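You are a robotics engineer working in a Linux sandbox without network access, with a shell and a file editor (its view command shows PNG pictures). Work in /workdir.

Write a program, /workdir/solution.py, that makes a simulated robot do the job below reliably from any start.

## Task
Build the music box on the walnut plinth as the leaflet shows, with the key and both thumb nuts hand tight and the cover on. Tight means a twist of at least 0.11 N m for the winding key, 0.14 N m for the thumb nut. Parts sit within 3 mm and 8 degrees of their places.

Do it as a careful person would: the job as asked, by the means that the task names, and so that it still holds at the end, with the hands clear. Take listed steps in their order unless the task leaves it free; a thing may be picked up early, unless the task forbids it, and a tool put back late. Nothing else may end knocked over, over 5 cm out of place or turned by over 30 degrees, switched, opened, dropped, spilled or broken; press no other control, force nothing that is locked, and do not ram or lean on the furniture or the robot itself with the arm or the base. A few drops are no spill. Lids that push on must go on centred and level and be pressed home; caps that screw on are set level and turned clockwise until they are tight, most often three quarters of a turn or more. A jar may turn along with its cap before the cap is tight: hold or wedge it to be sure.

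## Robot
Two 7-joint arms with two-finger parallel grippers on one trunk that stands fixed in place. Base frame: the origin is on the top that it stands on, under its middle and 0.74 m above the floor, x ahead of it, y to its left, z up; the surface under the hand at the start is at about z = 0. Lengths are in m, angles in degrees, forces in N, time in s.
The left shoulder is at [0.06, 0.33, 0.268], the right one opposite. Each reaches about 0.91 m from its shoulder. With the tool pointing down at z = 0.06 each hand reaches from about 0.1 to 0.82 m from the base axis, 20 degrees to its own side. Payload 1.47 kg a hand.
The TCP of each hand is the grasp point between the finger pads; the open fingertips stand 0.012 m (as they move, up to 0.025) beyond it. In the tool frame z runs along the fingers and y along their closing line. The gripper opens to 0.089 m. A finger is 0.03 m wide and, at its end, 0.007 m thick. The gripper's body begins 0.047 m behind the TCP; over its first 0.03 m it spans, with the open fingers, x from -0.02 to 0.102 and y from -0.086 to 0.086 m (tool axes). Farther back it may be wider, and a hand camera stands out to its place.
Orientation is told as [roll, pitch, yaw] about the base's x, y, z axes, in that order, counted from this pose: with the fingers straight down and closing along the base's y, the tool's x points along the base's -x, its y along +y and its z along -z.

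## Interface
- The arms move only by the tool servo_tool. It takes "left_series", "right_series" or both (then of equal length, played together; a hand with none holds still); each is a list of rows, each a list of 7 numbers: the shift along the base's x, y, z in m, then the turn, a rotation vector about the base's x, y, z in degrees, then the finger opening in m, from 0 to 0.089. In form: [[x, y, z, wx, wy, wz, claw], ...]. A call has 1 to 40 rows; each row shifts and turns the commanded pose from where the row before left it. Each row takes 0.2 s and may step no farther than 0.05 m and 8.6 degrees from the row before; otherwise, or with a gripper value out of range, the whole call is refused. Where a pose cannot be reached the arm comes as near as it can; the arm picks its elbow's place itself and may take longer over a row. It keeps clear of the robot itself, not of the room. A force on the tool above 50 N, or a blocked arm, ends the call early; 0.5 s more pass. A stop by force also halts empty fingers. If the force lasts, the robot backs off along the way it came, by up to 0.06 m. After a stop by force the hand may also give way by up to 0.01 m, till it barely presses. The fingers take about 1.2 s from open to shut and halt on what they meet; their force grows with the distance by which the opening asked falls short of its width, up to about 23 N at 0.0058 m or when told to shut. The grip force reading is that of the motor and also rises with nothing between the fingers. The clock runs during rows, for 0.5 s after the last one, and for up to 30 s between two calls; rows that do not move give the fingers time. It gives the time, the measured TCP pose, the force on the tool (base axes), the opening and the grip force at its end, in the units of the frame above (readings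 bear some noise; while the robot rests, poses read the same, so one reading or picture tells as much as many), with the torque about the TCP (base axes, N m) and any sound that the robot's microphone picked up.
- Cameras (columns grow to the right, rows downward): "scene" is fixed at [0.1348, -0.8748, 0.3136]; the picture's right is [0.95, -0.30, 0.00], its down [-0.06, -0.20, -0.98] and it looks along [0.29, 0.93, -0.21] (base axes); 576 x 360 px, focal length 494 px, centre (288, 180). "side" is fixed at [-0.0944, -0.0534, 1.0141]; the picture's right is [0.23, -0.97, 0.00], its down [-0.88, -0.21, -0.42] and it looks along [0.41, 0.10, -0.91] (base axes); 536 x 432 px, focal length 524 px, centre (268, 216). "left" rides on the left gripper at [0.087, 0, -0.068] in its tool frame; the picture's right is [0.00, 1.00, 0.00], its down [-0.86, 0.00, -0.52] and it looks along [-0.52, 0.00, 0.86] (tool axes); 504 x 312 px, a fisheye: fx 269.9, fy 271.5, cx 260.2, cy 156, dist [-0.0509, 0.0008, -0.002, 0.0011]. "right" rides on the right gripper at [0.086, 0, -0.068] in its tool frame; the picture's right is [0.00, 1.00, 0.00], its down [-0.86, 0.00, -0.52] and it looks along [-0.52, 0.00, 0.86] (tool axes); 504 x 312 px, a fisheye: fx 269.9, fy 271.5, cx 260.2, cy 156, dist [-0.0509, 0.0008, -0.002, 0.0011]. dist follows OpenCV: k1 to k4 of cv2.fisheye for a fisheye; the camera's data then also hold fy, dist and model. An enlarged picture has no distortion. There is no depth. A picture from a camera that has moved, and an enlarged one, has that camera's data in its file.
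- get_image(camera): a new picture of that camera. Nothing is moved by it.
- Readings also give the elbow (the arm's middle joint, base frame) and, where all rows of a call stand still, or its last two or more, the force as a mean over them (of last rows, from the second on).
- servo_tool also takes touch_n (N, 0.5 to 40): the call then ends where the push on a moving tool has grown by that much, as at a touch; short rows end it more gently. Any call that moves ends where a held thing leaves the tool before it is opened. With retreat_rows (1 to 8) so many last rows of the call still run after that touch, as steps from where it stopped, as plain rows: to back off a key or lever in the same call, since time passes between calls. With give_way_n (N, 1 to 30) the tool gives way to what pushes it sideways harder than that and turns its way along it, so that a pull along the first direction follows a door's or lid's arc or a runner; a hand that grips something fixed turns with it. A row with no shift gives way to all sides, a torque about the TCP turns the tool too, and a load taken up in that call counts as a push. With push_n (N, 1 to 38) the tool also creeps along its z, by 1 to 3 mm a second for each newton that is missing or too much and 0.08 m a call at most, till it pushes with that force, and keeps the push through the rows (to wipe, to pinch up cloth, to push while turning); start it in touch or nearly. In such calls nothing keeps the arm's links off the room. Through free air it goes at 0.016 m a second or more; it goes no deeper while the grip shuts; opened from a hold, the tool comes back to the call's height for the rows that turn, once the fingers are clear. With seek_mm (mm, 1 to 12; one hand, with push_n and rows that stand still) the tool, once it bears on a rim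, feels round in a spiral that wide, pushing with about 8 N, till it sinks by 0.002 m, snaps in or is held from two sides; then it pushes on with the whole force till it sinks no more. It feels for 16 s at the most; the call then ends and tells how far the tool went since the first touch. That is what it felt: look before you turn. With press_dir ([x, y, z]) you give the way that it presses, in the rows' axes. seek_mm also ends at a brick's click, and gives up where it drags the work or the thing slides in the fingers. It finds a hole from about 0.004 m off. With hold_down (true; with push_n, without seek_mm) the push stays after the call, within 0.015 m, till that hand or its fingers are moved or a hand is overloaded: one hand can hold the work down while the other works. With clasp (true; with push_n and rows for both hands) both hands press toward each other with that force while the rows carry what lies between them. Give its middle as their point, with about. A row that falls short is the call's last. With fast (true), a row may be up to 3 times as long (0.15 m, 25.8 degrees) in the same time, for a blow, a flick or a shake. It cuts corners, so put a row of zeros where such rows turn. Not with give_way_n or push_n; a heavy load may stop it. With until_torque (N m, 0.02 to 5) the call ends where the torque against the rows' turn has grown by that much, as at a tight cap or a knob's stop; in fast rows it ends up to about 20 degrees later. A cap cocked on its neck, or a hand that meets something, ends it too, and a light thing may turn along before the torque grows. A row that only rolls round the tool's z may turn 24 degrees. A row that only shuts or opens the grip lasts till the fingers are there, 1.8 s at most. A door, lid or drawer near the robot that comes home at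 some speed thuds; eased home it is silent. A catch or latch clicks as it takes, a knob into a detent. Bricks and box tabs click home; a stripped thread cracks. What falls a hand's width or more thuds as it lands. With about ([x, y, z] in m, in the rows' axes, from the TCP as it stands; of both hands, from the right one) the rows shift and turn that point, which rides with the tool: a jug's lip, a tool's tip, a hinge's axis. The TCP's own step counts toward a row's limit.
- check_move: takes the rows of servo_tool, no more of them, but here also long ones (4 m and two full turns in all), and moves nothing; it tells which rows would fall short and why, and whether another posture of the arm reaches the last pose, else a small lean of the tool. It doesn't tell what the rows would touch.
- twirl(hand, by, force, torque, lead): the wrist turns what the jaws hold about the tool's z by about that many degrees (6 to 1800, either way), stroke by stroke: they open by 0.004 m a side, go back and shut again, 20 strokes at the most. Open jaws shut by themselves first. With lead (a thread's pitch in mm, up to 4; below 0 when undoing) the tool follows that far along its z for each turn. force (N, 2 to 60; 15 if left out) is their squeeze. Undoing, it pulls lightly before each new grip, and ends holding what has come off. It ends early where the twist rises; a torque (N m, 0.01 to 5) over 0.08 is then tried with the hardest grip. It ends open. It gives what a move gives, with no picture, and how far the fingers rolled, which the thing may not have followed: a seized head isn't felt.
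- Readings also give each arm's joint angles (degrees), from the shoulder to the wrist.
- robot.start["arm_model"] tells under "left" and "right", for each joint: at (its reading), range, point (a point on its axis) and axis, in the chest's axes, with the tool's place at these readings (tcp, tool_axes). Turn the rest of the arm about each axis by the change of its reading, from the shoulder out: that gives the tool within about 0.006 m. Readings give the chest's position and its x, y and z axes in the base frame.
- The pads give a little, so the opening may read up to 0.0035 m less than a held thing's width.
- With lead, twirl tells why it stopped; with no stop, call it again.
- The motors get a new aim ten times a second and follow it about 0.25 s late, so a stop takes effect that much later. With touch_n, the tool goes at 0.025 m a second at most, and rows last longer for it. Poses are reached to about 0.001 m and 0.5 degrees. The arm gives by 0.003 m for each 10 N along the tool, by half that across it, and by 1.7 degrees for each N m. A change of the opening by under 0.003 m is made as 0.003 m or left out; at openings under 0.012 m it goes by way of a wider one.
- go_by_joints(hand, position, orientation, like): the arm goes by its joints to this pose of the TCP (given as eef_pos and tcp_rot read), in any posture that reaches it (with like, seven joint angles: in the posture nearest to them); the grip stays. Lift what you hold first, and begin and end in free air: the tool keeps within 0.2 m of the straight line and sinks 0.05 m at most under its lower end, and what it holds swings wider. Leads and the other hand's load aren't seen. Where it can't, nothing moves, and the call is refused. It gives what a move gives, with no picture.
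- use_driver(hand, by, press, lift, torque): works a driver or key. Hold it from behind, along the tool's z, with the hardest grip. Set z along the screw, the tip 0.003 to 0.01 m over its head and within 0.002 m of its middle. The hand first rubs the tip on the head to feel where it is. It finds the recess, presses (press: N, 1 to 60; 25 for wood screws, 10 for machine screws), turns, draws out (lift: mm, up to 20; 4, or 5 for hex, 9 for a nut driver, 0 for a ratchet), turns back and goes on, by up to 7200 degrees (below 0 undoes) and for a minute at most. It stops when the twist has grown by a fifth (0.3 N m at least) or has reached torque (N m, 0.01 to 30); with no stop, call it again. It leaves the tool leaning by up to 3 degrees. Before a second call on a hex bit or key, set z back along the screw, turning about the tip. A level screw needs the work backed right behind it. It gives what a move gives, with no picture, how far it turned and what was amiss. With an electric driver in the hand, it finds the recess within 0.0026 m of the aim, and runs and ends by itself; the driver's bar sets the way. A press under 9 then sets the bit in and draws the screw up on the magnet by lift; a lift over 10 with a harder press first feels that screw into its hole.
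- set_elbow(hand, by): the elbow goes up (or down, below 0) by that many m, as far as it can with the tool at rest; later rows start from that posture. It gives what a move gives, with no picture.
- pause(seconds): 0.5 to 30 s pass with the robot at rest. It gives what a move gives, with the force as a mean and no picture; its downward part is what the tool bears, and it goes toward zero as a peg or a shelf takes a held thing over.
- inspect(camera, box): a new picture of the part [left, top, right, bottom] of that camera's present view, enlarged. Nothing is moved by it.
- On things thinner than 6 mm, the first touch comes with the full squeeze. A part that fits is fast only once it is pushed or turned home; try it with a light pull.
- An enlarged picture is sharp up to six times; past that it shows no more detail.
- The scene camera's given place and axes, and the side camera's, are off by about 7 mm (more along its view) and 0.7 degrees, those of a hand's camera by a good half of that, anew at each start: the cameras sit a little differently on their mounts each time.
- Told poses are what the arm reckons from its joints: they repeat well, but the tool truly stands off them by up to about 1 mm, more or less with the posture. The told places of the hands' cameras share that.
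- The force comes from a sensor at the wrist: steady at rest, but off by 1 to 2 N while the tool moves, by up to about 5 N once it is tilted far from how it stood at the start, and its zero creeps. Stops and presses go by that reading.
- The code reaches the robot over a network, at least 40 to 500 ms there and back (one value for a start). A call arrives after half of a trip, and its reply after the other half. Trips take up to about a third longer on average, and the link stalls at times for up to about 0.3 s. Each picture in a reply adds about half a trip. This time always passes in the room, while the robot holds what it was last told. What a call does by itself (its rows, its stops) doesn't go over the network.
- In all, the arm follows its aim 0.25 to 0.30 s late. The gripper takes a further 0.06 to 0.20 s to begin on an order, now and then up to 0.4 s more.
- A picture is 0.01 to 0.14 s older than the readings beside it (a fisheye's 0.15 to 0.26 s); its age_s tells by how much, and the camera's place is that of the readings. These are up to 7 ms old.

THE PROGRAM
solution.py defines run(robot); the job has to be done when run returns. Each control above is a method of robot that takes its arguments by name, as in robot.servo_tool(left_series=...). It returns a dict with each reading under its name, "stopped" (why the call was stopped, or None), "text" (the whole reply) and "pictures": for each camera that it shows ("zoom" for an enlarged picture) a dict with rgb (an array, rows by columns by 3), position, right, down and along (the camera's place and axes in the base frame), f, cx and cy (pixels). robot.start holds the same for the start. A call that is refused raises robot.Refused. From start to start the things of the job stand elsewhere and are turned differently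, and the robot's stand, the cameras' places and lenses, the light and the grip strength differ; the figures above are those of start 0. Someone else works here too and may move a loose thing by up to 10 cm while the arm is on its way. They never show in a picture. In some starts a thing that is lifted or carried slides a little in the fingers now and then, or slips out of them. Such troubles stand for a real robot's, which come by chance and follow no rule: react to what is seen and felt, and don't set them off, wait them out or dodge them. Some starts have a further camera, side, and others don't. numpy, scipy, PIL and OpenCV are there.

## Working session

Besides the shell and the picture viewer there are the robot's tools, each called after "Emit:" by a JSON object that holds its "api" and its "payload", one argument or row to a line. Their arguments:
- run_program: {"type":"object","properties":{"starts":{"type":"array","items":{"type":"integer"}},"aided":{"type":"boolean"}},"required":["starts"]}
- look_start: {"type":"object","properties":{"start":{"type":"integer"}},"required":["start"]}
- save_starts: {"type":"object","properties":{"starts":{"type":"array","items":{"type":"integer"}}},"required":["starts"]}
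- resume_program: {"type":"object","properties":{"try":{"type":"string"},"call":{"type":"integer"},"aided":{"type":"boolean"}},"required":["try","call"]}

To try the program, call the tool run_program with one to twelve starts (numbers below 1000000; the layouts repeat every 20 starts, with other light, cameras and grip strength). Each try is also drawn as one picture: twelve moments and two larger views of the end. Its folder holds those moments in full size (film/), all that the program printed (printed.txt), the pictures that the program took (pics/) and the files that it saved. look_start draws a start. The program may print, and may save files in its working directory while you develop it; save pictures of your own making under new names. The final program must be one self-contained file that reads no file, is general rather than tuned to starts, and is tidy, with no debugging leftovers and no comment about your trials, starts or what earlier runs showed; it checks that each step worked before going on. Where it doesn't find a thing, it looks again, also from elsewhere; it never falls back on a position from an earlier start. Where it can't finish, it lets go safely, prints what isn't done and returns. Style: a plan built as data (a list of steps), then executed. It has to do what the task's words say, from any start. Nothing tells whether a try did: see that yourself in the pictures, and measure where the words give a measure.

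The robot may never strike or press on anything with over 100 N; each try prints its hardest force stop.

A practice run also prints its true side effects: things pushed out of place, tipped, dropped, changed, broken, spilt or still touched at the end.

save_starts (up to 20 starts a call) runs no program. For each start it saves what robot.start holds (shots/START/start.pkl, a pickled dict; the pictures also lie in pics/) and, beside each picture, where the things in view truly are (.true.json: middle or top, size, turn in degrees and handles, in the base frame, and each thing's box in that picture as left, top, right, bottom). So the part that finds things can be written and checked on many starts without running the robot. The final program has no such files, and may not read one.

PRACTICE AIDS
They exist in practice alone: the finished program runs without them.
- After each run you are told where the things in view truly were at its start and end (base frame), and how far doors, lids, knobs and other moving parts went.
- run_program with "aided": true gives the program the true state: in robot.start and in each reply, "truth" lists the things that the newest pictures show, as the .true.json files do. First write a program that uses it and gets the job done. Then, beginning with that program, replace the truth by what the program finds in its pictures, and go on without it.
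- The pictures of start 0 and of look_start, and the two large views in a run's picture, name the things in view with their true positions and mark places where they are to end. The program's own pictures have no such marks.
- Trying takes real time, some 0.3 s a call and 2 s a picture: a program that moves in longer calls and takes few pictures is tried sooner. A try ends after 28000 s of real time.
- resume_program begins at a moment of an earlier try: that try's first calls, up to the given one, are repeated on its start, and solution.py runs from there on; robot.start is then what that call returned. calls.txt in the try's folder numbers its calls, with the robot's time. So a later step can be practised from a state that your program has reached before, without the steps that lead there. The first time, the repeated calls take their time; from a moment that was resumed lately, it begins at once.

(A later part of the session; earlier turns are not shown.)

```bash
cd /workdir && cat src/g_hand.py
```

```text
# ---------------------------------------------------------------------------
# The bench and the two hands
# ---------------------------------------------------------------------------

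WIDE_OPEN = 0.089
OVERHEAD = 0.105    # nothing that lies about is this tall
CROSSING_HEIGHTS = (0.045, 0.075, OVERHEAD, 0.14, 0.19, 0.26)
MARGIN = 0.012

PARKED = np.array([85.0, 0, -85, 60, 0, 120, 0])    # high up, with the shoulder turned out of the other arm's way
WAYPOINTS = ((5, -33, 25, 149, 15, 62), (5, -35, 20, 124, 12, 89), (0, 0, 0, 80, 0, 100))    # the first six joints, in the open


class Thing:
    """A thing on the table: its last pose, whether that still holds, and the places where it was sought in vain."""

    def __init__(self, name, kind):
        self.name, self.kind, self.shape = name, kind, kind.shape
        self.pose, self.known, self.mounted, self.misses = shift(0.3 * X), False, kind is PLINTH, []

    @property
    def middle(self):
        return apply(self.pose, self.shape.middle)

    def likelihood(self, T):
        """Less than 1 where it was sought in vain, for a part on the table's far side, and for the leaflet facing away."""
        place = apply(T, self.shape.middle)
        usual = (0.6 - place[0]) / 0.1 if self.kind.grips else 2 * T[0, 1] if self.kind is LEAFLET else 1
        return np.clip(usual, 0.3, 1) * 0.6 ** sum(np.linalg.norm(place - miss) < 0.012 for miss in self.misses)


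class Bench:
    """The robot, its latest readings and what is known of the things on the table."""

    def __init__(self, robot):
        self.robot, self.readings = robot, robot.start
        self.things = {name: Thing(name, kind) for name, kind in KINDS.items()}
        self.plinth = self.things['plinth']
        self.hands = [Hand(self, 'left', 1), Hand(self, 'right', -1)]
        left, right = ((hand.side * hand.chain.balls(hand.joints[None])[0, :, 1] + hand.chain.ball_radius).max() for hand in self.hands)
        self.sides = (-max(0.75, right + 0.015), max(0.5, left + 0.015))
        self.random = np.random.default_rng(0)

    def call(self, control, **arguments):
        try:
            reply = getattr(self.robot, control)(**arguments)
        except self.robot.Refused as refusal:
            raise NoWay(f'{control} was refused: {refusal}') from refusal
        if 'left_eef_pos' in reply:
            self.readings = reply
        return reply

    def standing(self, *but):
        """Shape and pose of each thing whose place is known and that no hand holds."""
        but += tuple(hand.held for hand in self.hands)
        return ROBOT_FEET + [(t.shape, t.pose) for t in self.things.values() if t.known and t not in but]

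    def group(self, thing):
        """The things that move when this one does."""
        if thing.mounted and thing.kind in (PLINTH, BEDPLATE):
            return [t for t in self.things.values() if t.mounted]
        return [thing]

    def place(self, thing, T):
        group = self.group(thing)
        if self.plinth in group:
            T = upright(T, apply(T, thing.shape.middle))
        moved = T @ inverse(thing.pose)
        for t in group:
            t.pose, t.known = moved @ t.pose, True

    def forget(self, thing):
        for t in self.group(thing):
            t.known = False

    def looks(self, thing):
        """What a thing looks like, the plinth with all that is on it, and the other things that may hide it."""
        if thing is not self.plinth:
            return thing.kind, self.standing(thing)
        group = self.group(thing)
        return Kind(joined([(t.shape, inverse(thing.pose) @ t.pose) for t in group])), self.standing(*group)


class Hand:
    def __init__(self, bench, name, side):
        self.bench, self.name, self.side = bench, name, side
        start = bench.readings
        self.chain = Chain(start['arm_model'][name], pose(np.array(start['chest axes']).T, start['chest position']), side)
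        self.lens = lens = start['pictures'][name]
        axes = Rotation.from_matrix(np.column_stack([lens[k] for k in ('right', 'down', 'along')])).as_matrix()
        self.camera, self.cast = inverse(self.pose) @ pose(axes, lens['position']), np.zeros(3)
        self.opening, self.held, self.hold, self.gripped, self.parked = WIDE_OPEN, None, None, 0.0, False
        self.failures, self.refusals = [], []    # poses that it did not get to, and moves that the arm refused

    def reading(self, what):
        return np.array(self.bench.readings[f'{self.name}_{what}'], float)

    @property
    def pose(self):
        axes = Rotation.from_euler('xyz', self.reading('tcp_rot'), degrees=True).as_matrix()
        return pose(axes @ DOWN[:3, :3], self.reading('eef_pos'))

    @property
    def joints(self):
        return self.reading('joint angles')

    @property
    def wound(self):
        """The angle of the last joint, counted clockwise as seen from behind the tool."""
        return self.joints[6] * np.sign(self.chain.axes[6] @ self.chain.tool[:3, 2])

    @property
    def width(self):
        return float(self.reading('grip_width'))

    @property
    def shape(self):
        return gripper_shape(round(self.width / MM))

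    @property
    def other(self):
        return next(hand for hand in self.bench.hands if hand is not self)

    def move(self, control, **arguments):
        """Calls a control, watching over the load; tells why it was stopped, if it was."""
        stopped, self.parked = self.bench.call(control, **arguments)['stopped'], False
        if self.held and ('left the tool' in (stopped or '') or self.width < 0.4 * self.gripped):
            thing = self.release()
            thing.pose[2, 3], thing.known = 0, False
            raise Trouble(f'the {thing.name} slipped out of the fingers')
        return stopped

    def release(self):
        """Notes that the load is no longer held."""
        thing, self.held = self.held, None
        thing.pose = self.pose @ self.hold
        return thing

    # Moves by rows

    def play(self, rows, **options):
        """Plays rows of shift and turn; tells why they were stopped, if they were."""
        rows = [[*map(float, row), self.opening] for row in rows]
        for first in range(0, len(rows), 40):
            stopped = self.move('servo_tool', **{f'{self.name}_series': rows[first:first + 40]}, **options)
            if stopped:
                return stopped
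        return None

    def glide(self, target, pace=0.02, point=(0, 0, 0), **options):
        """Takes a point of the tool straight to its target, by at most pace (m) a row. The arm aims in whole mm."""
        swing = turn_between(self.pose, target)
        swing *= np.linalg.norm(swing) > 0.5
        turned = turn(swing, self.pose[:3, 3]) @ self.pose
        move = np.round((apply(target, point) - apply(turned, point)) / MM * 0.999) * MM
        count = int(np.ceil(max(np.linalg.norm(move) / pace, np.linalg.norm(swing) / 5)))
        rest = [np.zeros(6)] if np.linalg.norm(move) > 3 * MM else []
        return self.play([np.concatenate([move, swing]) / count] * count + rest, **options) if count else None

    def settle(self, target, point=(0, 0, 0)):
        """Corrects the pose as finely as the arm can."""
        for _ in range(2):
            if np.abs(offset(self.pose, target, point) / (MM, MM, MM, 0.012, 0.012, 0.012)).max() > 0.6:
                self.glide(target, point=point)

    def roll(self, degrees, step=15, **options):
        """Turns the downward tool clockwise as seen from above."""
        count = int(np.ceil(abs(degrees) / step))
        return self.play([(0, 0, 0, 0, 0, -degrees / count)] * count, **options) if count else None

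    def open_to(self, opening):
        if opening != self.opening:
            self.opening = float(np.clip(opening, 0, WIDE_OPEN))
            self.play([np.zeros(6)])

    def pause(self, seconds=0.5):
        self.move('pause', seconds=seconds)

    # Moves by joints

    def room(self, Q, whole=True, alone=False):
        """For each posture, how far the arm stays from all else. The gripper counts only if whole. Alone, the other arm counts as parked."""
        chain, other, bench = self.chain, self.other.chain, self.bench
        balls, radius, link = chain.balls(Q), chain.ball_radius, chain.ball_link
        x, y, z = balls.transpose(2, 0, 1)
        own = np.linalg.norm(balls[:, :, None] - balls[:, None, link < 3], axis=-1) - (radius + 0.012 * (link == 0))[link < 3]
        others = other.balls((PARKED if alone else self.other.joints)[None])
        others = np.linalg.norm(balls[:, :, None] - others, axis=-1) - other.ball_radius
        waived = np.outer(link == 6, other.ball_link == 6) * (not whole)
        far = [bench.sides[1] - y, y - bench.sides[0], np.hypot(x + 0.2 * z - 0.01, y) - 0.055,
               (others + waived).min(2), own.min(2) + (link < 5)]
        near = [z] + [shape.hull.distance(apply(inverse(T), balls.reshape(-1, 3))).reshape(z.shape) for shape, T in bench.standing()]
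        return (np.minimum(np.min(far, 0), np.min(near, 0) + (link == 6) * (not whole)) - radius)[:, link > 0].min(1)

    def load_clears(self, Q):
        """Whether the load, if there is one, stays well off the table and the things on it in all these postures."""
        if not self.held:
            return True
        load, standing = self.held.shape, self.bench.standing()
        return all(apply(T, load.corners)[:, 2].min() > MARGIN
                   and all(gap(load, T, shape, P, MARGIN) >= MARGIN for shape, P in standing)
                   for T in self.chain.tools(Q) @ self.hold)

    def postures(self, target, alone=False, rise=0.0):
        """The postures that reach a pose and leave room, also when risen so far, and their costs, the best first."""
        Q = self.chain.postures(target)
        if not len(Q):
            return Q, np.zeros(0)
        room, slack = self.room(Q, False, alone), self.chain.slack(Q)
        failures = sum(np.linalg.norm(offset(T, target, (0, 0, 0)) / (0.02, 0.02, 0.02, 0.3, 0.3, 0.3)) < 1 for T in self.failures)
        cost = ((np.maximum(0, 18 - slack) ** 2).sum(1) / 100 + (np.abs(Q[:, 2]) + np.abs(Q[:, 4])) / 120
                + np.maximum(0, 20 - Q[:, 5]).clip(0, 25) / 10 + 3 * failures + 0.3 * self.bench.random.random(len(Q)))
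        if rise:
            above, reached = self.chain.solve(shift(Z * rise) @ target, Q)
            room = np.minimum(room, self.room(above, False, alone)) * reached
            cost += np.maximum(0, np.abs(above - Q).max(1) / (250 * rise) - 1)
        cost += 60 * np.maximum(0, 0.05 - room)
        order = [k for k in np.argsort(cost) if room[k] > (4 + 3 * alone) * MM and slack[k].min() > 4 + alone]
        return Q[order], cost[order]

    def lowest(self, T):
        """How high the lowest point of the gripper and its load is at a pose."""
        points = [self.shape.corners] + ([apply(self.hold, self.held.shape.corners)] if self.held else [])
        return apply(T, np.vstack(points))[:, 2].min()

    def raised(self, T, height):
        return shift(Z * max(0, height - self.lowest(T))) @ T

    def ways_up(self, T, Q, costs):
        """(cost, posture) that the arm can rise to from a pose in these postures. A load is best kept low."""
        ways = []
        for height in np.unique(np.maximum(self.lowest(T), CROSSING_HEIGHTS)):
            if not len(Q):
                break
            tightest = np.minimum(self.room(Q, False), 4 * MM) - 0.5 * MM
            Q, good = self.chain.solve(self.raised(T, height), Q)
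            good &= self.room(Q, False) > tightest
            Q, costs, extra = Q[good], costs[good], 10 * abs(height - OVERHEAD * (not self.held))
            ways += [(cost + extra + 5 * (room < 3 * MM), q)
                     for cost, q, room in zip(costs, Q, self.room(Q)) if room > 3 * MM or height >= OVERHEAD]
        return ways

    def is_clear(self, first, last):
        """Whether the arm has room all the way from one posture to another, and has not refused such a move."""
        if any(np.abs(refused - (first, last)).max() < 15 for refused in self.refusals):
            return False
        path = np.linspace(first, last, 4 + int(np.abs(last - first).max() / 3))
        room = self.room(path)
        return room[-1] > 3 * MM and room.min() > min(room[0] - MM, room[-1] - MM, MARGIN) and self.load_clears(path)

    def route(self, ends):
        """The posture to rise to and those to pass from there to one of the ends, directly or else by a waypoint."""
        pairs = sorted(itertools.product(self.ways_up(self.pose, self.joints[None], np.zeros(1)), ends),
                       key=lambda pair: pair[0][0] + pair[1][0] + np.abs(pair[0][1] - pair[1][1]).max() / 200)
        for (_, first), (_, last) in pairs[:40]:
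            if self.is_clear(first, last):
                return [first, last]
        for waypoint, ((_, first), (_, last)) in itertools.product(WAYPOINTS, pairs[::1 + len(pairs) // 20]):
            middle = np.array([*waypoint, (first[6] + last[6]) / 2])
            if self.is_clear(first, middle) and self.is_clear(middle, last):
                return [first, middle, last]
        return None

    def cross(self, ends):
        """Rises and crosses over by the joints to one of the ends, (cost, posture); tells whether it got there."""
        self.refusals = []
        for _ in range(3):
            if not self.ways_up(self.pose, self.joints[None], np.zeros(1)):
                self.work_free()
        while len(self.refusals) < 8 and (postures := self.route(ends)):
            rise = np.diff(self.chain.tools(np.array([self.joints, postures[0]]))[:, 2, 3]).item()
            if rise > 2 * MM:
                self.expect_free(self.glide(shift(Z * rise) @ self.pose))
            if all(map(self.jump, postures[1:])):
                return True
        return False

    def work_free(self):
        """Moves a little up, and to the side that leaves the most room."""
        targets = np.array([shift(0.02 * np.array([x, y, 1])) @ self.pose for x in (-1, 0, 1) for y in (-1, 0, 1)])
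        Q, reached = self.chain.solve(targets, np.tile(self.joints, (len(targets), 1)))
        self.glide(targets[np.argmax(reached + self.room(Q) + 3 * np.minimum(self.room(Q, False), 0.01))], 5 * MM, touch_n=10)

    def ends_over(self, target, least=0.0):
        Q, costs = self.postures(target, rise=least)
        return self.ways_up(shift(Z * least) @ target, Q[:8], costs[:8])

    def travel(self, target, least=0.0):
        """Arrives at or straight above the target, at least so far above."""
        if not self.cross(self.ends_over(target, least)):
            self.failures.append(target)
            raise NoWay(f'the {self.name} arm finds no free way')

    def jump(self, posture):
        """Goes to a posture by the joints; tells whether the arm agreed to."""
        T = self.chain.tools(posture[None])[0]
        angles = Rotation.from_matrix(T[:3, :3] @ DOWN[:3, :3]).as_euler('xyz', degrees=True)
        try:
            self.expect_free(self.move('go_by_joints', hand=self.name, position=T[:3, 3].tolist(),
                                       orientation=angles.tolist(), like=posture.tolist()))
        except NoWay:
            self.refusals.append(np.array([self.joints, posture]))
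            return False
        return True

    def expect_free(self, stopped):
        if stopped:
            raise Trouble(f'the {self.name} arm was stopped: {stopped}')

    def go(self, target):
        self.travel(target)
        if np.linalg.norm(target[:3, 3] - self.pose[:3, 3]) > 2 * MM:
            self.expect_free(self.glide(target))

    def park(self):
        """Gets out of the other arm's way; a load is kept low."""
        for yaw in (-20, 40, -80) * (not self.parked):
            low = shift((0.36, 0.34 * self.side, 0.1)) @ turn(Z * yaw * self.side) @ DOWN
            self.parked = self.cross(self.ends_over(low) if self.held else [(0, PARKED)])
            if self.parked:
                return
            self.work_free()

    # Pictures

    def look(self, point, radius):
        """An enlarged picture of what lies within a radius of a point."""
        self.pause()
        lens, (rows, columns) = self.lens, self.lens['rgb'].shape[:2]
        sight = apply(inverse(self.pose @ self.camera), point)
        angles = np.arctan2((np.hypot(*sight[:2]), radius * 2 ** 0.5), (sight[2], np.linalg.norm(sight)))
        reach, corner = lens['f'] * angles * (1 + lens['dist'][0] * angles ** 2)
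        half = np.clip(corner / 2 ** 0.5, columns / 12, rows / 2)
        middle = np.clip((lens['cx'], lens['cy']) + reach * unit(sight[:2]), half, (columns - half, rows - half))
        reply = self.bench.call('inspect', camera=self.name, box=[*map(float, middle - half), *map(float, middle + half)])
        return View(reply['pictures']['zoom'], self.pose @ self.camera, self.cast, [(hand.shape, hand.pose) for hand in self.bench.hands])
```

```bash
cd /workdir && cat src/h_look.py src/i_grasp.py
```

```text
# ---------------------------------------------------------------------------
# Looking at things
# ---------------------------------------------------------------------------

SURE, FAIR, FAINT = 0.4, 0.28, 0.18

# The leans of the tool, the best first, with which its slanted camera looks straight down, aslant or from the side.
FROM_ABOVE, ASLANT, FROM_ASIDE = (30, 20, 10, 0), (12, 0, 22), (0, 20, -15)

# The points that the table is surveyed round: first its far side, where the tall leaflet stands, from high up.
FAR_SIDE = ((0.55, 0.12), (0.55, -0.12))
NEAR_SIDE = ((0.4, -0.13), (0.41, -0.38), (0.2, -0.38), (0.16, -0.13), (0.16, 0.13), (0.19, 0.33), (0.4, 0.33), (0.4, 0.1))


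def cheapest(options, extra_cost, count=1, slack=0.0):
    """The best few of (cost, option), once a dear extra cost is added; it is only worked out where it can matter."""
    best = []
    for cost, option in sorted(options, key=lambda o: o[0]):
        if len(best) == count and cost + slack >= best[-1][0]:
            break
        cost += extra_cost(option)
        if cost < np.inf:
            best = sorted(best + [(cost, option)], key=lambda o: o[0])[:count]
    return best


def posture_cost(hand, T):
    Q, costs = hand.postures(T)
    return (costs + np.abs(Q - hand.joints).max(1) / 200).min() if len(Q) else np.inf


def by_nearness(bench, point):
    """The hands, the one that is handier for a point first."""
    return sorted(bench.hands, key=lambda hand: np.linalg.norm(hand.chain.shoulder - point) + 0.15 * hand.parked)


def view_by(hand, point, radius, distance, leans, earlier):
    """Takes the hand's camera to a place unlike the earlier views' and looks at what lies round a point."""
    bench, options = hand.bench, []
    for yaw, lean in itertools.product(range(0, 360, 30), leans):
        T = turn(Z * yaw) @ turn(Y * lean) @ DOWN
        camera = T @ hand.camera
        back = -camera[:3, 2]
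        T = shift(point + distance * back - camera[:3, 3]) @ T
        T = shift(back * (hand.raised(T, OVERHEAD + MM) - T)[2, 3] / back[2]) @ T
        alike = sum(max(0, 120 - np.linalg.norm(turn_between(camera, view.camera))) for view in earlier)
        sight = point + np.linspace(0.03, 0.15, 13)[:, None] * back
        hidden = any(shape.hull.distance(apply(inverse(P), sight)).min() < 0 for shape, P in bench.standing()
                     if np.linalg.norm(apply(P, shape.middle) - point) > 0.01)
        options.append((alike / 20 + 3 * hidden + (lean != leans[0]) + bench.random.random(), T))
    for _, T in cheapest(options, lambda T: posture_cost(hand, T), 4, 0.5):
        try:
            hand.travel(T)
        except NoWay:
            continue
        hand.open_to(WIDE_OPEN)
        return hand.look(point, radius)
    raise NoWay(f'the {hand.name} camera cannot get a view')


def views_of(bench, point, radius, distance, leans, count):
    """Views of a point from several sides, taken by a free hand."""
    for hand in by_nearness(bench, point):
        if not hand.held:
            hand.other.park()
            views = []
            try:
                while len(views) < count:
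                    views.append(view_by(hand, point, radius, distance, leans, views))
                return views
            except NoWay:
                continue
    raise NoWay('neither camera can get a view')


def overlook(bench, point, distance, leans, count):
    return views_of(bench, np.array([*point[:2], 0]), 0.56 * distance, distance, leans, count)


def view_of_fingers(hand):
    hand.open_to(WIDE_OPEN)
    view = hand.look(hand.pose[:3, 3], 0.08)
    view.blockers = []
    return view


def calibrate(hand):
    """Finds how the camera truly sits on the hand, and its colour cast, from how it sees the open fingers."""
    view = view_of_fingers(hand)
    seen = fit(OPEN_FINGERS, hand.pose, [view], (10, 7, 5, 3, 2, 1, 0.7, 0.5), stiffness(6, 1))
    if edge_score(OPEN_FINGERS, seen, [view]) < SURE:
        return False
    grey = sample(view.smooth(3), view.project(apply(seen, OPEN_FINGERS.inner_points[0][1]))[0][None])[0]
    hand.camera, hand.cast = inverse(seen) @ view.camera, hand.cast + np.median(grey, 0) * (0, 1, 1)
    return True


def tune(hand, point):
    """Corrects the camera's place on the hand until its views of the things round a point, from far and near, agree."""
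    bench, views = hand.bench, []
    hand.other.park()
    for radius, distance, leans in ((0.2, 0.36, FROM_ABOVE), (0.1, 0.22, FROM_ASIDE)) * 3:
        views.append(view_by(hand, point, radius, distance, leans, views))
    sights = [(OPEN_FINGERS, hand.pose, stiffness(1e-3, 1e-3), [view_of_fingers(hand)] * 10)]
    for thing in bench.things.values():
        others = bench.standing(thing)
        if thing.known and thing.kind not in (LEAFLET, COVER) and in_sight(thing.shape, thing.pose, views, others) > 1:
            score, T = refined(thing.kind, [thing.pose], views, others)[0]
            sights += [(thing.shape, T, leeway(thing.kind), views)] * bool(score > FAINT)
    moved = fit_camera(sights, bench.standing())
    if len(sights) < 3 or np.linalg.norm(turn_between(np.eye(4), moved)) > 2.5:
        return False
    hand.camera = hand.camera @ moved
    return True


def still_there(bench, thing, views):
    """False if the views should show a thing at its place and do not. Where they show it well, its pose is corrected."""
    kind, others = bench.looks(thing)
    if in_sight(kind.shape, thing.pose, views, others) < 0.9:
        return True
    score, T = refined(kind, [thing.pose], views, others)[0]
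    if score > SURE and not thing.mounted:
        bench.place(thing, T)
    return score > FAIR


def take_stock(bench, views, names=KINDS):
    """Searches the views for the things whose places are unknown or doubtful."""
    chart, held = functools.cache(lambda grain: Chart(views, grain)), [hand.held for hand in bench.hands]
    things = [t for t in map(bench.things.get, names) if t not in held and (t is bench.plinth or not t.mounted)]
    sought = [(t, t.known) for t in things if not (t.known and still_there(bench, t, views))]
    for thing, was_known in sought:
        bench.forget(thing)
        kind, others = bench.looks(thing)
        options = [(FAINT, None)]
        if was_known:
            options = [(max(FAIR, refined(kind, [thing.pose], views, others)[0][0] + 0.1), thing.pose)]
        guesses = chart(kind.shape.grain).guesses(kind, 8, thing.likelihood)
        for _, T in refined(kind, guesses, views, others)[:3]:
            score, T = turned_right(kind, T, views, others)
            if not was_known or np.linalg.norm(apply(T, thing.shape.middle) - thing.middle) < 0.16:
                options.append((score * thing.likelihood(T), T))
        T = max(options, key=lambda option: option[0])[1]
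        if T is not None:
            bench.place(thing, T)


def survey(bench):
    """Looks over the whole table."""
    views = []
    for spots, distance, names in ((FAR_SIDE, 0.5, ['leaflet']), (NEAR_SIDE, 0.36, KINDS)):
        for spot in spots:
            with contextlib.suppress(NoWay):
                views += overlook(bench, spot + bench.random.uniform(-0.015, 0.015, 2), distance, FROM_ABOVE, 1)
        take_stock(bench, views, names)


def look_round(bench, thing):
    """Looks over the place where a thing was last, and its neighbours."""
    take_stock(bench, overlook(bench, thing.middle, 0.36, ASLANT, 2))


def study(bench, thing):
    """Measures a thing's pose from close by; tells whether it is there."""
    kind, others = bench.looks(thing)
    radius = thing.shape.radius + 0.02
    views = views_of(bench, thing.middle, radius, 0.16 + 0.7 * radius, FROM_ASIDE, 2)
    T = refined(kind, [thing.pose] + Chart(views).guesses(kind, 3, thing.likelihood), views, others)[0][1]
    score, T = turned_right(kind, T, views, others)
    if score < FAIR:
        thing.misses.append(thing.middle)
        return False
    bench.place(thing, T)
    return True


def locate(bench, thing):
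    """Measures a thing's pose, searching ever more widely if it is not where it was."""
    for searches in range(5):
        if thing.known and study(bench, thing):
            return
        bench.forget(thing)
        if searches < 2:
            look_round(bench, thing)
        elif searches < 4:
            survey(bench)
    raise Trouble(f'the {thing.name} is not found')


def track(hand, thing, radius, prior):
    """Corrects a thing's pose from one more view; tells whether it is there."""
    bench, view = hand.bench, hand.look(thing.middle, radius)
    load = [(hand.held.shape, hand.pose @ hand.hold)] if hand.held else []
    T = fit(thing.shape, thing.pose, [view], (3, 2, 1, 0.7), prior, bench.standing(thing) + load)
    kind, others = bench.looks(thing)
    if edge_score(kind.shape, T, [view], others + load) < FAIR:
        return False
    bench.place(thing, T)
    return True


def look_at_load(hand):
    """Measures how the held thing sits in the fingers, where it may have slid or swung."""
    shape = hand.held.shape
    view = hand.look(apply(hand.pose @ hand.hold, shape.middle), shape.radius + 0.01)
    tool = hand.pose
    prior, pads = stiffness((1, 0.15, 1.5), (0.5, 4, 0.5), tool[:3, :3]), Z * (fingertip(hand.width / MM) - 5) * MM
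    options = []
    for slide, swing in itertools.product((0, 3, 6), (0, 5, -5, 12, -12)):
        T = fit(shape, tool @ shift(Z * slide * MM) @ turn(Y * swing, pads) @ hand.hold, [view], (3, 2, 1, 0.7), prior)
        options.append((edge_score(shape, T, [view]) - 0.03 * bool(slide or swing), T))
    score, T = max(options, key=lambda option: option[0])
    if score < FAIR:
        raise Trouble(f'the {hand.held.name} is not seen in the fingers')
    hand.hold = inverse(tool) @ T


# ---------------------------------------------------------------------------
# Choosing grasps
# ---------------------------------------------------------------------------

@dataclass
class Grasp:
    """The tool's pose in a part's frame, how wide the fingers are shut on it and open round it (m), and the pads' pose."""
    tool: np.ndarray
    width: float
    opening: float
    pads: np.ndarray

    def turned(self, twin):
        return Grasp(twin @ self.tool, self.width, self.opening, twin @ self.pads)

    def squeezed(self, hold):
        """A part's pose in the tool once the pads have squared and centred it."""
        pads = hold @ self.pads
        return shift(Y * -pads[1, 3]) @ align(pads[:3, 1], Y, pads[:3, 3]) @ hold


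@functools.lru_cache(None)
def clears_itself(kind, width, tool):
    return gap(gripper_shape(round(width) + 2), np.reshape(tool, (4, 4)), kind.shape, np.eye(4), 2 * MM) > 0.3 * MM


def grasps(kind, grips, poses):
    """(cost, grasp) that come from above at each of the poses and keep the fingertips off what the part rests on."""
    ups = np.array([T[2, :3] for T in poses])
    flips = (1,) if kind.folds == ROUND and kind.axis is Z else (1, -1)
    for grip, flip, lean in itertools.product(grips, flips, np.arange(-180, 180, 7.5)):
        across, at = flip * grip.across, np.multiply(grip.at, MM)
        along = np.sin(np.radians(lean)) * np.cross(across, -Z) - np.cos(np.radians(lean)) * Z
        tilts = np.degrees(np.arccos(np.clip(-ups @ along, -1, 1)))
        if tilts.max() > 48 or np.abs(ups @ across).max() > 0.45:
            continue
        axes = np.column_stack([np.cross(across, along), across, along])
        for aside in grip.asides:
            corners = np.array([(s * 14.5 - aside, t * grip.width / 2, 0) for s in (1, -1) for t in (1, -1)]) * MM @ axes.T + at
            heights = (corners @ ups.T).min(0) - (kind.shape.corners @ ups.T).min(0)
            deepest = min(grip.depth, ((heights / MM - 0.7) / (-ups @ along)).min())
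            for depth in {deepest, max(1.5, deepest - 3)} if deepest >= 1.5 else ():
                tool = pose(axes, at) @ shift(np.array([-aside, 0, depth - fingertip(grip.width)]) * MM)
                askew, shallow = abs((lean + 45) % 90 - 45), 3 * (1 - depth / grip.depth) + 0.7 * (deepest - depth)
                cost = tilts.sum() / 30 + (tilts.max() / 30) ** 2 + askew / 20 + abs(aside) / 4 + shallow + grip.cost
                yield cost, Grasp(tool, grip.width * MM, (grip.width + 10) * MM, pose(axes, at))


def gripper_cost(hand, thing, at, grasp):
    """The cost of the gripper's coming down on a part at a pose, and of its closing there, among the other things."""
    if not hand.held and not clears_itself(thing.kind, grasp.width / MM, tuple(grasp.tool.round(4).flat)):
        return np.inf
    T, others = at @ grasp.tool, hand.bench.standing(thing)
    stages = [(grasp.width, 0.001)] + [(grasp.opening, rise) for rise in (0.001, 0.012, 0.025, 0.045, 0.07)]
    room = 0.003
    for opening, rise in stages:
        shape, P = gripper_shape(round(opening / MM)), shift(Z * rise) @ T
        if apply(P, shape.corners)[:, 2].min() < -2 * MM:
            return np.inf
        for other, Q in others:
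            room = gap(shape, P, other, Q, room)
            if room < -0.5 * MM:
                return np.inf
    costs = hand.postures(T, alone=True, rise=0.05)[1]
    return costs[0] + 0.5 * (3 - room / MM) if len(costs) else np.inf


@dataclass
class Hold:
    """A hand with its grasp on a part at a pose."""
    hand: Hand
    grasp: Grasp
    at: np.ndarray

    @property
    def tool(self):
        return self.at @ self.grasp.tool


def best_hold(hand, thing, grasp, poses):
    """The cost and the hold at the best of these poses."""
    tilts = [angle((at @ grasp.tool)[:3, 2], -Z) for at in poses]
    options = [((tilt - min(tilts)) / 10, at) for tilt, at in zip(tilts, poses) if tilt < 60]
    for cost, at in cheapest(options, lambda at: gripper_cost(hand, thing, at, grasp), slack=0.5):
        return cost, Hold(hand, grasp, at)
    return np.inf, None


def plan_carry(hand, thing, goals):
    """The cost and the holds at both ends of the best way to carry a part to one of its goals in one hand."""
    placings = {}

    def placing(grasp):
        key = grasp.tool.round(5).tobytes()
        if key not in placings:
            placings[key] = best_hold(hand, thing, grasp, goals)
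        return placings[key]

    def cost_of(hold):
        cost = gripper_cost(hand, thing, hold.at, hold.grasp)
        return cost if cost == np.inf else cost + placing(hold.grasp)[0]

    options = [(cost, Hold(hand, grasp, start)) for start in present_poses(thing)
               for cost, grasp in grasps(thing.kind, thing.kind.grips, (start, goals[0]))]
    for cost, hold in cheapest(options, cost_of, slack=0.5):
        return cost, [hold, placing(hold.grasp)[1]]
    return np.inf, None


def meeting_cost(shape, giver, taker, camera):
    """The cost of two grasps on one part at once, and of what the giver hides from the taker's camera."""
    if angle(giver.tool[:3, 2], taker.tool[:3, 2]) < 70:
        return np.inf
    room = min(gap(gripper_shape(round(a / MM)), giver.tool, gripper_shape(round(b / MM)), taker.tool @ shift(Z * -back), 4 * MM)
               for a, b, back in ((giver.width, taker.opening, 0), (giver.width, taker.opening, 0.02), (giver.opening, taker.width, 0)))
    eye, back = (taker.tool @ shift(Z * -0.015) @ camera)[:3, 3], inverse(giver.tool)
    hidden = gripper_shape(round(giver.width / MM)).opaque.hides(apply(back, shape.points[shape.visible(eye)]), apply(back, eye))
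    return 4 - room / MM + 10 * hidden.mean() ** 2 if room > MM else np.inf


def meeting_place(hand, thing, giver, taker):
    """The cost and the part's pose where it is best handed over, each hand coming from its own side."""
    a, b = giver.tool[:3, 2], taker.tool[:3, 2]
    between = unit(a - b)
    down = unit(a + b + 0.01 * giver.tool[:3, 0])
    axes = pose(np.column_stack([np.cross(between, down) * hand.side, -between * hand.side, -down]))
    options = [(height * 10 + abs(yaw) / 40, shift((x, 0, height)) @ turn(Z * yaw) @ inverse(axes))
               for x in (0.3, 0.38) for height in (0.12, 0.16, 0.22) for yaw in (0, 25, -25)]
    best = cheapest(options, lambda T: gripper_cost(hand, thing, T, giver) + gripper_cost(hand.other, thing, T, taker), slack=0.5)
    return best[0] if best else (np.inf, None)


def plan_handover(hand, thing, goals):
    """The cost and the holds of the best way to take a part in one hand and mount it with the other."""
    kind, firsts, lasts = thing.kind, [], []
    for grip in kind.grips:
        holds = [(cost, Hold(hand, grasp, at)) for at in present_poses(thing) for cost, grasp in grasps(kind, [grip], [at])]
        firsts += cheapest(holds, lambda hold: gripper_cost(hand, thing, hold.at, hold.grasp), 12)
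        lasts += cheapest(grasps(kind, [grip], goals[:1]), lambda grasp: best_hold(hand.other, thing, grasp, goals)[0], 4)
    options = [(a + b, (first, last.turned(twin), twin))
               for a, first in firsts for b, last in lasts for twin in kind.twins[::max(1, kind.folds // 8)]]
    plans = [(np.inf, None)]
    for cost, (first, last, twin) in cheapest(options, lambda o: meeting_cost(thing.shape, o[0].grasp, o[1], hand.other.camera), 4, 1):
        more, place = meeting_place(hand, thing, first.grasp, last)
        final = best_hold(hand.other, thing, last, [goal @ inverse(twin) for goal in goals])[1]
        plans.append((cost + more, [first, Hold(hand, first.grasp, place), Hold(hand.other, last, place), final]))
    return min(plans, key=lambda plan: plan[0])


def present_poses(thing):
    """The poses that a thing may be said to have; one of a round thing's has its y axis level."""
    kind, up = thing.kind, thing.pose[2, :3]
    if kind.folds != ROUND:
        return [thing.pose]
    spin = np.degrees(np.arctan2(-up[1], up @ np.cross(kind.axis, Y)))
    return [thing.pose @ turn(kind.axis * spin) @ twin for twin in kind.twins]


def spare_poses(hand, thing, rests):
    """Poses in which a thing rests on a bare stretch of the table, if possible one that both hands reach well."""
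    spots = np.array([(x, y * hand.side, 0) for x in np.arange(0.16, 0.46, 0.01) for y in np.arange(-0.2, 0.36, 0.01)])
    clear = [shape.hull.distance(apply(inverse(T), spots + 0.005 * Z)) for shape, T in hand.bench.standing(thing)]
    clear.append(np.linalg.norm((spots - hand.chain.shoulder)[:, :2], axis=1) - 0.18)
    room = np.minimum(np.min(clear, 0), thing.shape.radius + 0.03)
    handy = np.array([0.3, 0.1 * hand.side, 0]) + hand.bench.random.uniform(-0.1, 0.1, 3)
    spot = spots[np.argmax(room - 0.1 * np.linalg.norm(spots - handy, axis=1))]
    twins = thing.kind.twins[::max(1, thing.kind.folds // 12)]
    poses = [rest @ twin for rest in rests for twin in (twins[:1] if rest is UPRIGHT else twins)]
    return [shift(spot) @ T @ shift(apply(P, thing.shape.middle) * (-1, -1, 0)) @ P for P in poses for T in turns(Z, 12)]


def plan_fetch(bench, thing, goals):
    """The holds of the best way to bring a part to a goal: in one hand, else from hand to hand."""
    plans = [(np.inf, None)]
    for (planner, extra), hand in itertools.product(((plan_carry, 0), (plan_handover, 3)), by_nearness(bench, thing.middle)):
        cost, holds = planner(hand, thing, goals)
        plans.append((cost + extra + bench.random.random(), holds))
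        if min(cost for cost, _ in plans) < 7 + extra:
            break
    return min(plans, key=lambda plan: plan[0])[1]


def plan_shift(bench, thing):
    """The holds of a way to move a part to a bare place, from where it is easier to take."""
    for rest, hand in itertools.product(thing.kind.rests, by_nearness(bench, thing.middle)):
        holds = plan_carry(hand, thing, spare_poses(hand, thing, [rest])[:12])[1]
        if holds:
            return holds
    raise Trouble(f'neither hand can take the {thing.name}')


def plan_upright(bench, thing):
    """The best hold on a mounted part along its axis."""
    straight = [grasp for cost, grasp in grasps(thing.kind, thing.kind.grips[:1], [UPRIGHT]) if cost < 0.1]
    options = [(2 * rank, Hold(hand, grasp, at)) for rank, hand in enumerate(by_nearness(bench, thing.middle))
               for at in present_poses(thing) for grasp in straight]
    for _, hold in cheapest(options, lambda hold: gripper_cost(hold.hand, thing, hold.at, hold.grasp), slack=0.5):
        return hold
    raise Trouble(f'neither hand can get at the {thing.name}')
```

```bash
cd /workdir && cat dev/dbg.py; cat dev/ds.py
```

```text
# ======== development only ========
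import time, pickle, os, sys, traceback
from PIL import Image
np.set_printoptions(precision=2,suppress=True,linewidth=200)
def show(T): return f"{np.round(T[:3,3]/MM,1)} {np.round(Rotation.from_matrix(T[:3,:3]).as_euler('xyz',degrees=True),1)}"
TRUE={'plinth':'walnut plinth','cylinder':'pinned cylinder','governor':'fan governor','comb':'steel comb','cover':'clear cover','leaflet':'music box leaflet','first thumb nut':'thumb nut','second thumb nut':'thumb nut'}
class DBG: n=0; t0=time.time(); bench=None; calls=0; truth=[]; score=None; views=[]; last=None; start=None; resume=None; stop=None
def log(*a):
    with open('log.txt','a') as f: print('[%4d %4.0f %4.0f]'%(DBG.calls,DBG.bench.readings['time_s'] if DBG.bench else 0,time.time()-DBG.t0),*a,file=f)
def overlay(v,items):
    im=v.rgb.copy()
    for sh,T in items:
        i=sh.visible(apply(inverse(T),v.eye)); P=apply(T,sh.points[i]); P=P[v.unblocked(P)][::2]; uv=v.project(P)[0]
        for x,y in np.round(uv[v.inside(uv,1)]).astype(int): im[y,x]=(0,255,255); im[y,x+1]=(0,255,255)
    return im
def snap(tag,views,items):
    Image.fromarray(np.hstack([overlay(v,items) for v in views])).save(f'f{DBG.calls:04d}_{tag.replace(" ","_")}.jpg',quality=85)
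def versus(t,T=None):
    T=t.pose if T is None else T
    m=apply(T,{'plinth':[0,0,.03],'leaflet':[0,0,.1325]}.get(t.name,t.shape.middle)); c=[x for x in DBG.truth if x['name']==TRUE.get(t.name,t.name)]
    if not c: return ''
    x=min(c,key=lambda x:np.linalg.norm(m-x['centre'])); yaw=np.degrees(np.arctan2(T[1,0],T[0,0]))
    return f"ERR {np.round((m-x['centre'])/MM,1)} yaw {(yaw-x['yaw']+180)%360-180:.0f} tilt {angle(T[:3,2],Z):.0f}/{x['tilt']}"
_call=Bench.call
def call(self,control,**k):
    DBG.bench=self; DBG.calls+=1
    try: r=_call(self,control,**k)
    except NoWay as e: DBG.calls-=1; log('!REFUSED',control,k.get('hand'),np.round(k.get('like',0)).astype(int),'' if 'no way' in str(e) else e); raise
    if r.get('truth') and control=='inspect':
        names={x['name'] for x in r['truth']}; DBG.truth=[x for x in DBG.truth if x['name'] not in names]+list(r['truth'])
    if control in('servo_tool','go_by_joints','twirl'):
        h=k.get('hand') or ('left' if 'left_series' in k else 'right'); H=[x for x in self.hands if x.name==h][0]
        extra={a:b for a,b in k.items() if a in('touch_n','push_n','until_torque','seek_mm','by','torque','lead')}
        rows=k.get(h+'_series'); d=np.round(np.sum(rows,0)[:6]*[1e3,1e3,1e3,1,1,1],1) if rows else ''
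        log('.',control[:5],h[0],len(rows) if rows else '',d,extra or '','->',np.round(np.array(r[h+'_eef_pos'])*1e3,1),r[h+'_tcp_rot'],'F',r[h+'_force'],'Tz',r[h+'_wrist_torque'][2],'w %.1f'%(r[h+'_grip_width']*1e3),'q',np.round(r[h+'_joint angles']).astype(int),'room %.0f'%(1e3*H.room(H.joints[None],False)[0]),(r['stopped'] or '')[:70],*[l for l in r['text'].split('\n') if not l.startswith(("stopped","left joints","right joints","left_",'right_','chest','time_s','truth'))])
    elif control=='pause': log('. pause',*[(h.name[0],r[h.name+'_force'],r[h.name+'_wrist_torque'][2]) for h in self.hands if h.opening==0])
    return r
Bench.call=call
_look=Hand.look
def look(self,point,radius):
    v=_look(self,point,radius); v.call=DBG.calls; DBG.last=v
    meta=dict(call=DBG.calls,f=v.f,cx=v.centre[0]+.5,cy=v.centre[1]+.5,camera=v.camera,cast=self.cast,hands=[(round(h.width/MM),h.pose,h.held and h.held.name,h.hold) for h in self.bench.hands],hand=self.name,truth=DBG.truth,things={n:(t.pose,t.known,t.mounted) for n,t in self.bench.things.items()})
    with open('views.pkl','ab') as f: pickle.dump(meta,f)
    return v
Hand.look=look
_edge_score=edge_score
def edge_score(*a,**k):
    DBG.score=_edge_score(*a,**k); DBG.scored=a; return DBG.score
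_turned_right=turned_right
def turned_right(kind,T,views,others):
    r=_turned_right(kind,T,views,others); DBG.tr=(r,kind,views); return r
_study=study
def study(bench,thing):
    before=thing.middle; ok=_study(bench,thing); (s,T),kind,views=DBG.tr
    log('STUDY' if ok else '!STUDY',thing.name,'%.2f'%s,show(T),'moved %.1f'%(np.linalg.norm(apply(T,thing.shape.middle)-before)/MM),versus(thing,T),[v.call for v in views]); snap('study_'+thing.name,views,[(kind.shape,T)]); return ok
_take_stock=take_stock
def take_stock(bench,views,names=KINDS):
    old={n:(t.pose,t.known) for n,t in bench.things.items()}; _take_stock(bench,views,names); log('STOCK',[v.call for v in views])
    for n in names:
        t=bench.things[n]
        if t.mounted and n!='plinth' or t in [h.held for h in bench.hands]: continue
        if not t.known: log('!  missing',n)
        elif not old[n][1] or np.linalg.norm(apply(old[n][0],t.shape.middle)-t.middle)>0.004:
            kind,others=bench.looks(t); log('   found' if not old[n][1] else '!  moved',n,'%.2f'%merit(kind.shape,t.pose,views,others),show(t.pose),versus(t))
        else:
            e=versus(t)
            if e and np.linalg.norm(eval(','.join(e[e.index('['):e.index(']')+1].replace('[ ','[').split()).replace('[,','[').replace(',]',']')))>8: log('!  stale',n,e)
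    for k in range(0,len(views),4): snap(f'stock{k}',views[k:k+4],bench.standing())
_track=track
def track(hand,thing,radius,prior):
    T0=thing.pose; ok=_track(hand,thing,radius,prior); T=DBG.scored[1]; o=offset(T0,T,thing.shape.middle)
    log('track' if ok else '!track',thing.name,'%.2f'%DBG.score,'moved',np.round(o[:3]/MM,1),np.round(np.degrees(o[3:]),1),versus(thing,T)); snap('track_'+thing.name,[DBG.last],[(thing.shape,T)]); return ok
_look_at_load=look_at_load
def look_at_load(hand):
    h0=hand.hold; t=hand.held
    try: _look_at_load(hand)
    finally:
        if hand.held:
            T=hand.pose@hand.hold; o=offset(h0,hand.hold,t.shape.middle)
            log('load',t.name,'%.2f'%_edge_score(t.shape,T,[DBG.last]),'moved',np.round(o[:3]/MM,1),np.round(np.degrees(o[3:]),1),versus(t,T)); snap('load_'+t.name,[DBG.last],[(t.shape,T)])
_plan_fetch=plan_fetch
def plan_fetch(bench,thing,goals):
    H=_plan_fetch(bench,thing,goals); log('PLAN',thing.name,H and [(h.hand.name[0],round(h.grasp.width/MM),'tilt %.0f'%angle(h.tool[:3,2],-Z)) for h in H]); return H
_calibrate=calibrate
def calibrate(hand):
    c=hand.camera; ok=_calibrate(hand); o=offset(c,hand.camera,np.zeros(3)); log('CAL' if ok else '!CAL',hand.name,'%.2f'%DBG.score,o[:3]/MM,np.degrees(o[3:])); return ok
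_tune=tune
def tune(hand,point):
    c=hand.camera; ok=_tune(hand,point); o=offset(np.eye(4),inverse(c)@hand.camera,np.zeros(3)); log('TUNE' if ok else '!TUNE',hand.name,o[:3]/MM,np.degrees(o[3:])); return ok
_fits=Mount.fits
def fits(self,bench,highest):
    r=_fits(self,bench,highest); t=bench.things[self.part]; o=offset(self.nearest_goal(bench),t.pose,t.shape.middle)
    if np.linalg.norm(o[:3])<0.05: log('SEAT' if r else '!SEAT',self.part,np.round(o[:3]/MM,1),np.round(np.degrees(o[3:]),1))
    return r
Mount.fits=fits
def save(bench,index):
    pickle.dump({'step':index,'calls':DBG.calls,'things':{n:(t.pose,t.known,t.mounted,t.misses) for n,t in bench.things.items()},'hands':[(h.camera,h.cast,h.opening,h.held and h.held.name,h.hold,h.gripped,h.parked) for h in bench.hands],'readings':{k:v for k,v in bench.readings.items() if k!='pictures'}},open(f'state{DBG.calls:04d}.pkl','wb'))
def restore(bench,path):
    S=pickle.load(open(path,'rb')); DBG.calls=S['calls']
    for n,v in S['things'].items(): t=bench.things[n]; t.pose,t.known,t.mounted,t.misses=v
    for h,(m,c,o,held,hold,g,p) in zip(bench.hands,S['hands']): h.camera,h.cast,h.opening,h.held,h.hold,h.gripped,h.parked=m,c,o,held and bench.things[held],hold,g,p
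    return S
_print=print
def print(*a,**k):
    if 'file' in k: return _print(*a,**k)
    log('!!',*a); _print(*a,**k)
def _wrap(cls):
    inner=cls.attempt
    def attempt(self,bench):
        index=[str(s) for s in _make_plan()].index(str(self)); save(bench,index); log('==',self); return inner(self,bench)
    cls.attempt=attempt
for _c in (Calibrate,Survey,Tune,Measure,Mount,Tighten,Recheck): _wrap(_c)
_make_plan=make_plan
def make_plan(): return _make_plan()[DBG.first:DBG.stop]
DBG.first=0
_init=Bench.__init__
def init(self,robot):
    if DBG.resume:
        now=robot.start; robot.start=pickle.load(open(os.path.dirname(DBG.resume)+'/start.pkl','rb')); _init(self,robot)
        S=restore(self,DBG.resume); DBG.first=S['step']; self.readings=now if 'left_eef_pos' in now else S['readings']
    else: _init(self,robot)
    pickle.dump(robot.start,open('start.pkl','wb')); DBG.bench=self
Bench.__init__=init
import pickle, sys, json, time, glob, os
for f in sorted(glob.glob('/workdir/src/*.py')): exec(open(f).read())
from PIL import Image
np.set_printoptions(precision=2,suppress=True,linewidth=190)
def show(T): return f"{np.round(T[:3,3]/MM,1)} {np.round(Rotation.from_matrix(T[:3,:3]).as_euler('xyz',degrees=True),1)}"
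TRUE={'plinth':'walnut plinth','cylinder':'pinned cylinder','governor':'fan governor','comb':'steel comb','cover':'clear cover','leaflet':'music box leaflet','first thumb nut':'thumb nut','second thumb nut':'thumb nut'}
class FakeRobot:
    class Refused(Exception): pass
    def __init__(s,d): s.start=pickle.load(open(d+'/start.pkl','rb'))
class Run:
    def __init__(s,pat):
        s.dir=d=sorted(glob.glob('/workdir/runs/'+pat))[-1]; s.meta={}; pics=sorted(glob.glob(d+'/pics/*_zoom.png'),key=lambda p:int(os.path.basename(p).split('_')[0]))
        with open(d+'/views.pkl','rb') as f:
            M=[]
            while f.peek(1): M.append(pickle.load(f))
        for m,p in zip(M,pics[len(pics)-len(M):]): m['path']=p; s.meta[m['call']]=m
        if os.path.exists(d+'/sets.pkl'): s.sets=pickle.load(open(d+'/sets.pkl','rb'))
        s.tune=pickle.load(open(d+'/tune.pkl','rb')) if os.path.exists(d+'/tune.pkl') and os.environ.get('TUNED') else {}
        s.truth=M[-1]['truth']
    def cast(s,h):
        if not hasattr(s,'casts'): s.casts={}
        if h not in s.casts:
            hi=int(h=='right'); C=[c for c in sorted(s.meta) if s.meta[c]['hand']==h]; m=s.meta[C[0]]; l=s.meta[C[-1]]
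            v=View(dict(m,rgb=np.array(Image.open(m['path']).convert('RGB'))),inverse(l['hands'][hi][1])@l['camera'],np.zeros(3),[])
            s.casts[h]=np.median(sample(v.smooth(3),v.project(OPEN_FINGERS.inner_points[0][1])[0][None])[0],0)*(0,1,1)
        return s.casts[h]
    def view(s,call):
        m=s.meta[call]; v=View(dict(m,rgb=np.array(Image.open(m['path']).convert('RGB'))),m['camera']@s.tune.get(m['hand'],np.eye(4)),m['cast'] if 'cast' in m else s.cast(m['hand']),[(gripper_shape(w),T) for w,T,_,_ in m['hands']]); v.call=call; return v
    def views(s,calls): return [s.view(c) for c in calls]
    def bench(s,call=None):
        b=Bench(FakeRobot(s.dir))
        if call:
            for n,v in s.meta[call]['things'].items(): t=b.things[n]; t.pose,t.known,t.mounted=v
        return b
def err(truth,t,T=None):
    T=t.pose if T is None else T
    m=apply(T,{'plinth':[0,0,.03],'leaflet':[0,0,.1325]}.get(t.name,t.shape.middle)); c=[x for x in truth if x['name']==TRUE.get(t.name,t.name)]
    if not c: return np.zeros(3),0,0
    x=min(c,key=lambda x:np.linalg.norm(m-x['centre'])); yaw=np.degrees(np.arctan2(T[1,0],T[0,0])); k=t.kind
    per=360/(k.folds if k.axis is Z else 1); dy=0 if per<20 else (yaw-x['yaw']+per/2)%per-per/2
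    return (m-x['centre'])/MM,dy,0 if k is CYLINDER else angle(T[:3,2],Z)-x['tilt']
def overlay(v,items,im=None,col=(0,255,255)):
    im=v.rgb.copy() if im is None else im
    for sh,T in items:
        i=sh.visible(apply(inverse(T),v.eye)); P=apply(T,sh.points[i]); P=P[v.unblocked(P)][::2]; uv=v.project(P)[0]
        for x,y in np.round(uv[v.inside(uv,1)]).astype(int): im[y,x]=col; im[y,x+1]=col
    return im
def sheet(ims,cols,path='/workdir/pics/t.png',scale=1):
    h=max(i.shape[0] for i in ims); w=max(i.shape[1] for i in ims); rows=-(-len(ims)//cols); S=np.zeros((rows*h,cols*w,3),np.uint8)
    for k,i in enumerate(ims): S[k//cols*h:k//cols*h+i.shape[0],k%cols*w:k%cols*w+i.shape[1]]=i if i.ndim==3 else i[...,None]
    Image.fromarray(cv2.resize(S,None,fx=scale,fy=scale,interpolation=cv2.INTER_AREA)).save(path)
DATA=[100,101,102,103,104,105,106,108,111,113,116,119]
```

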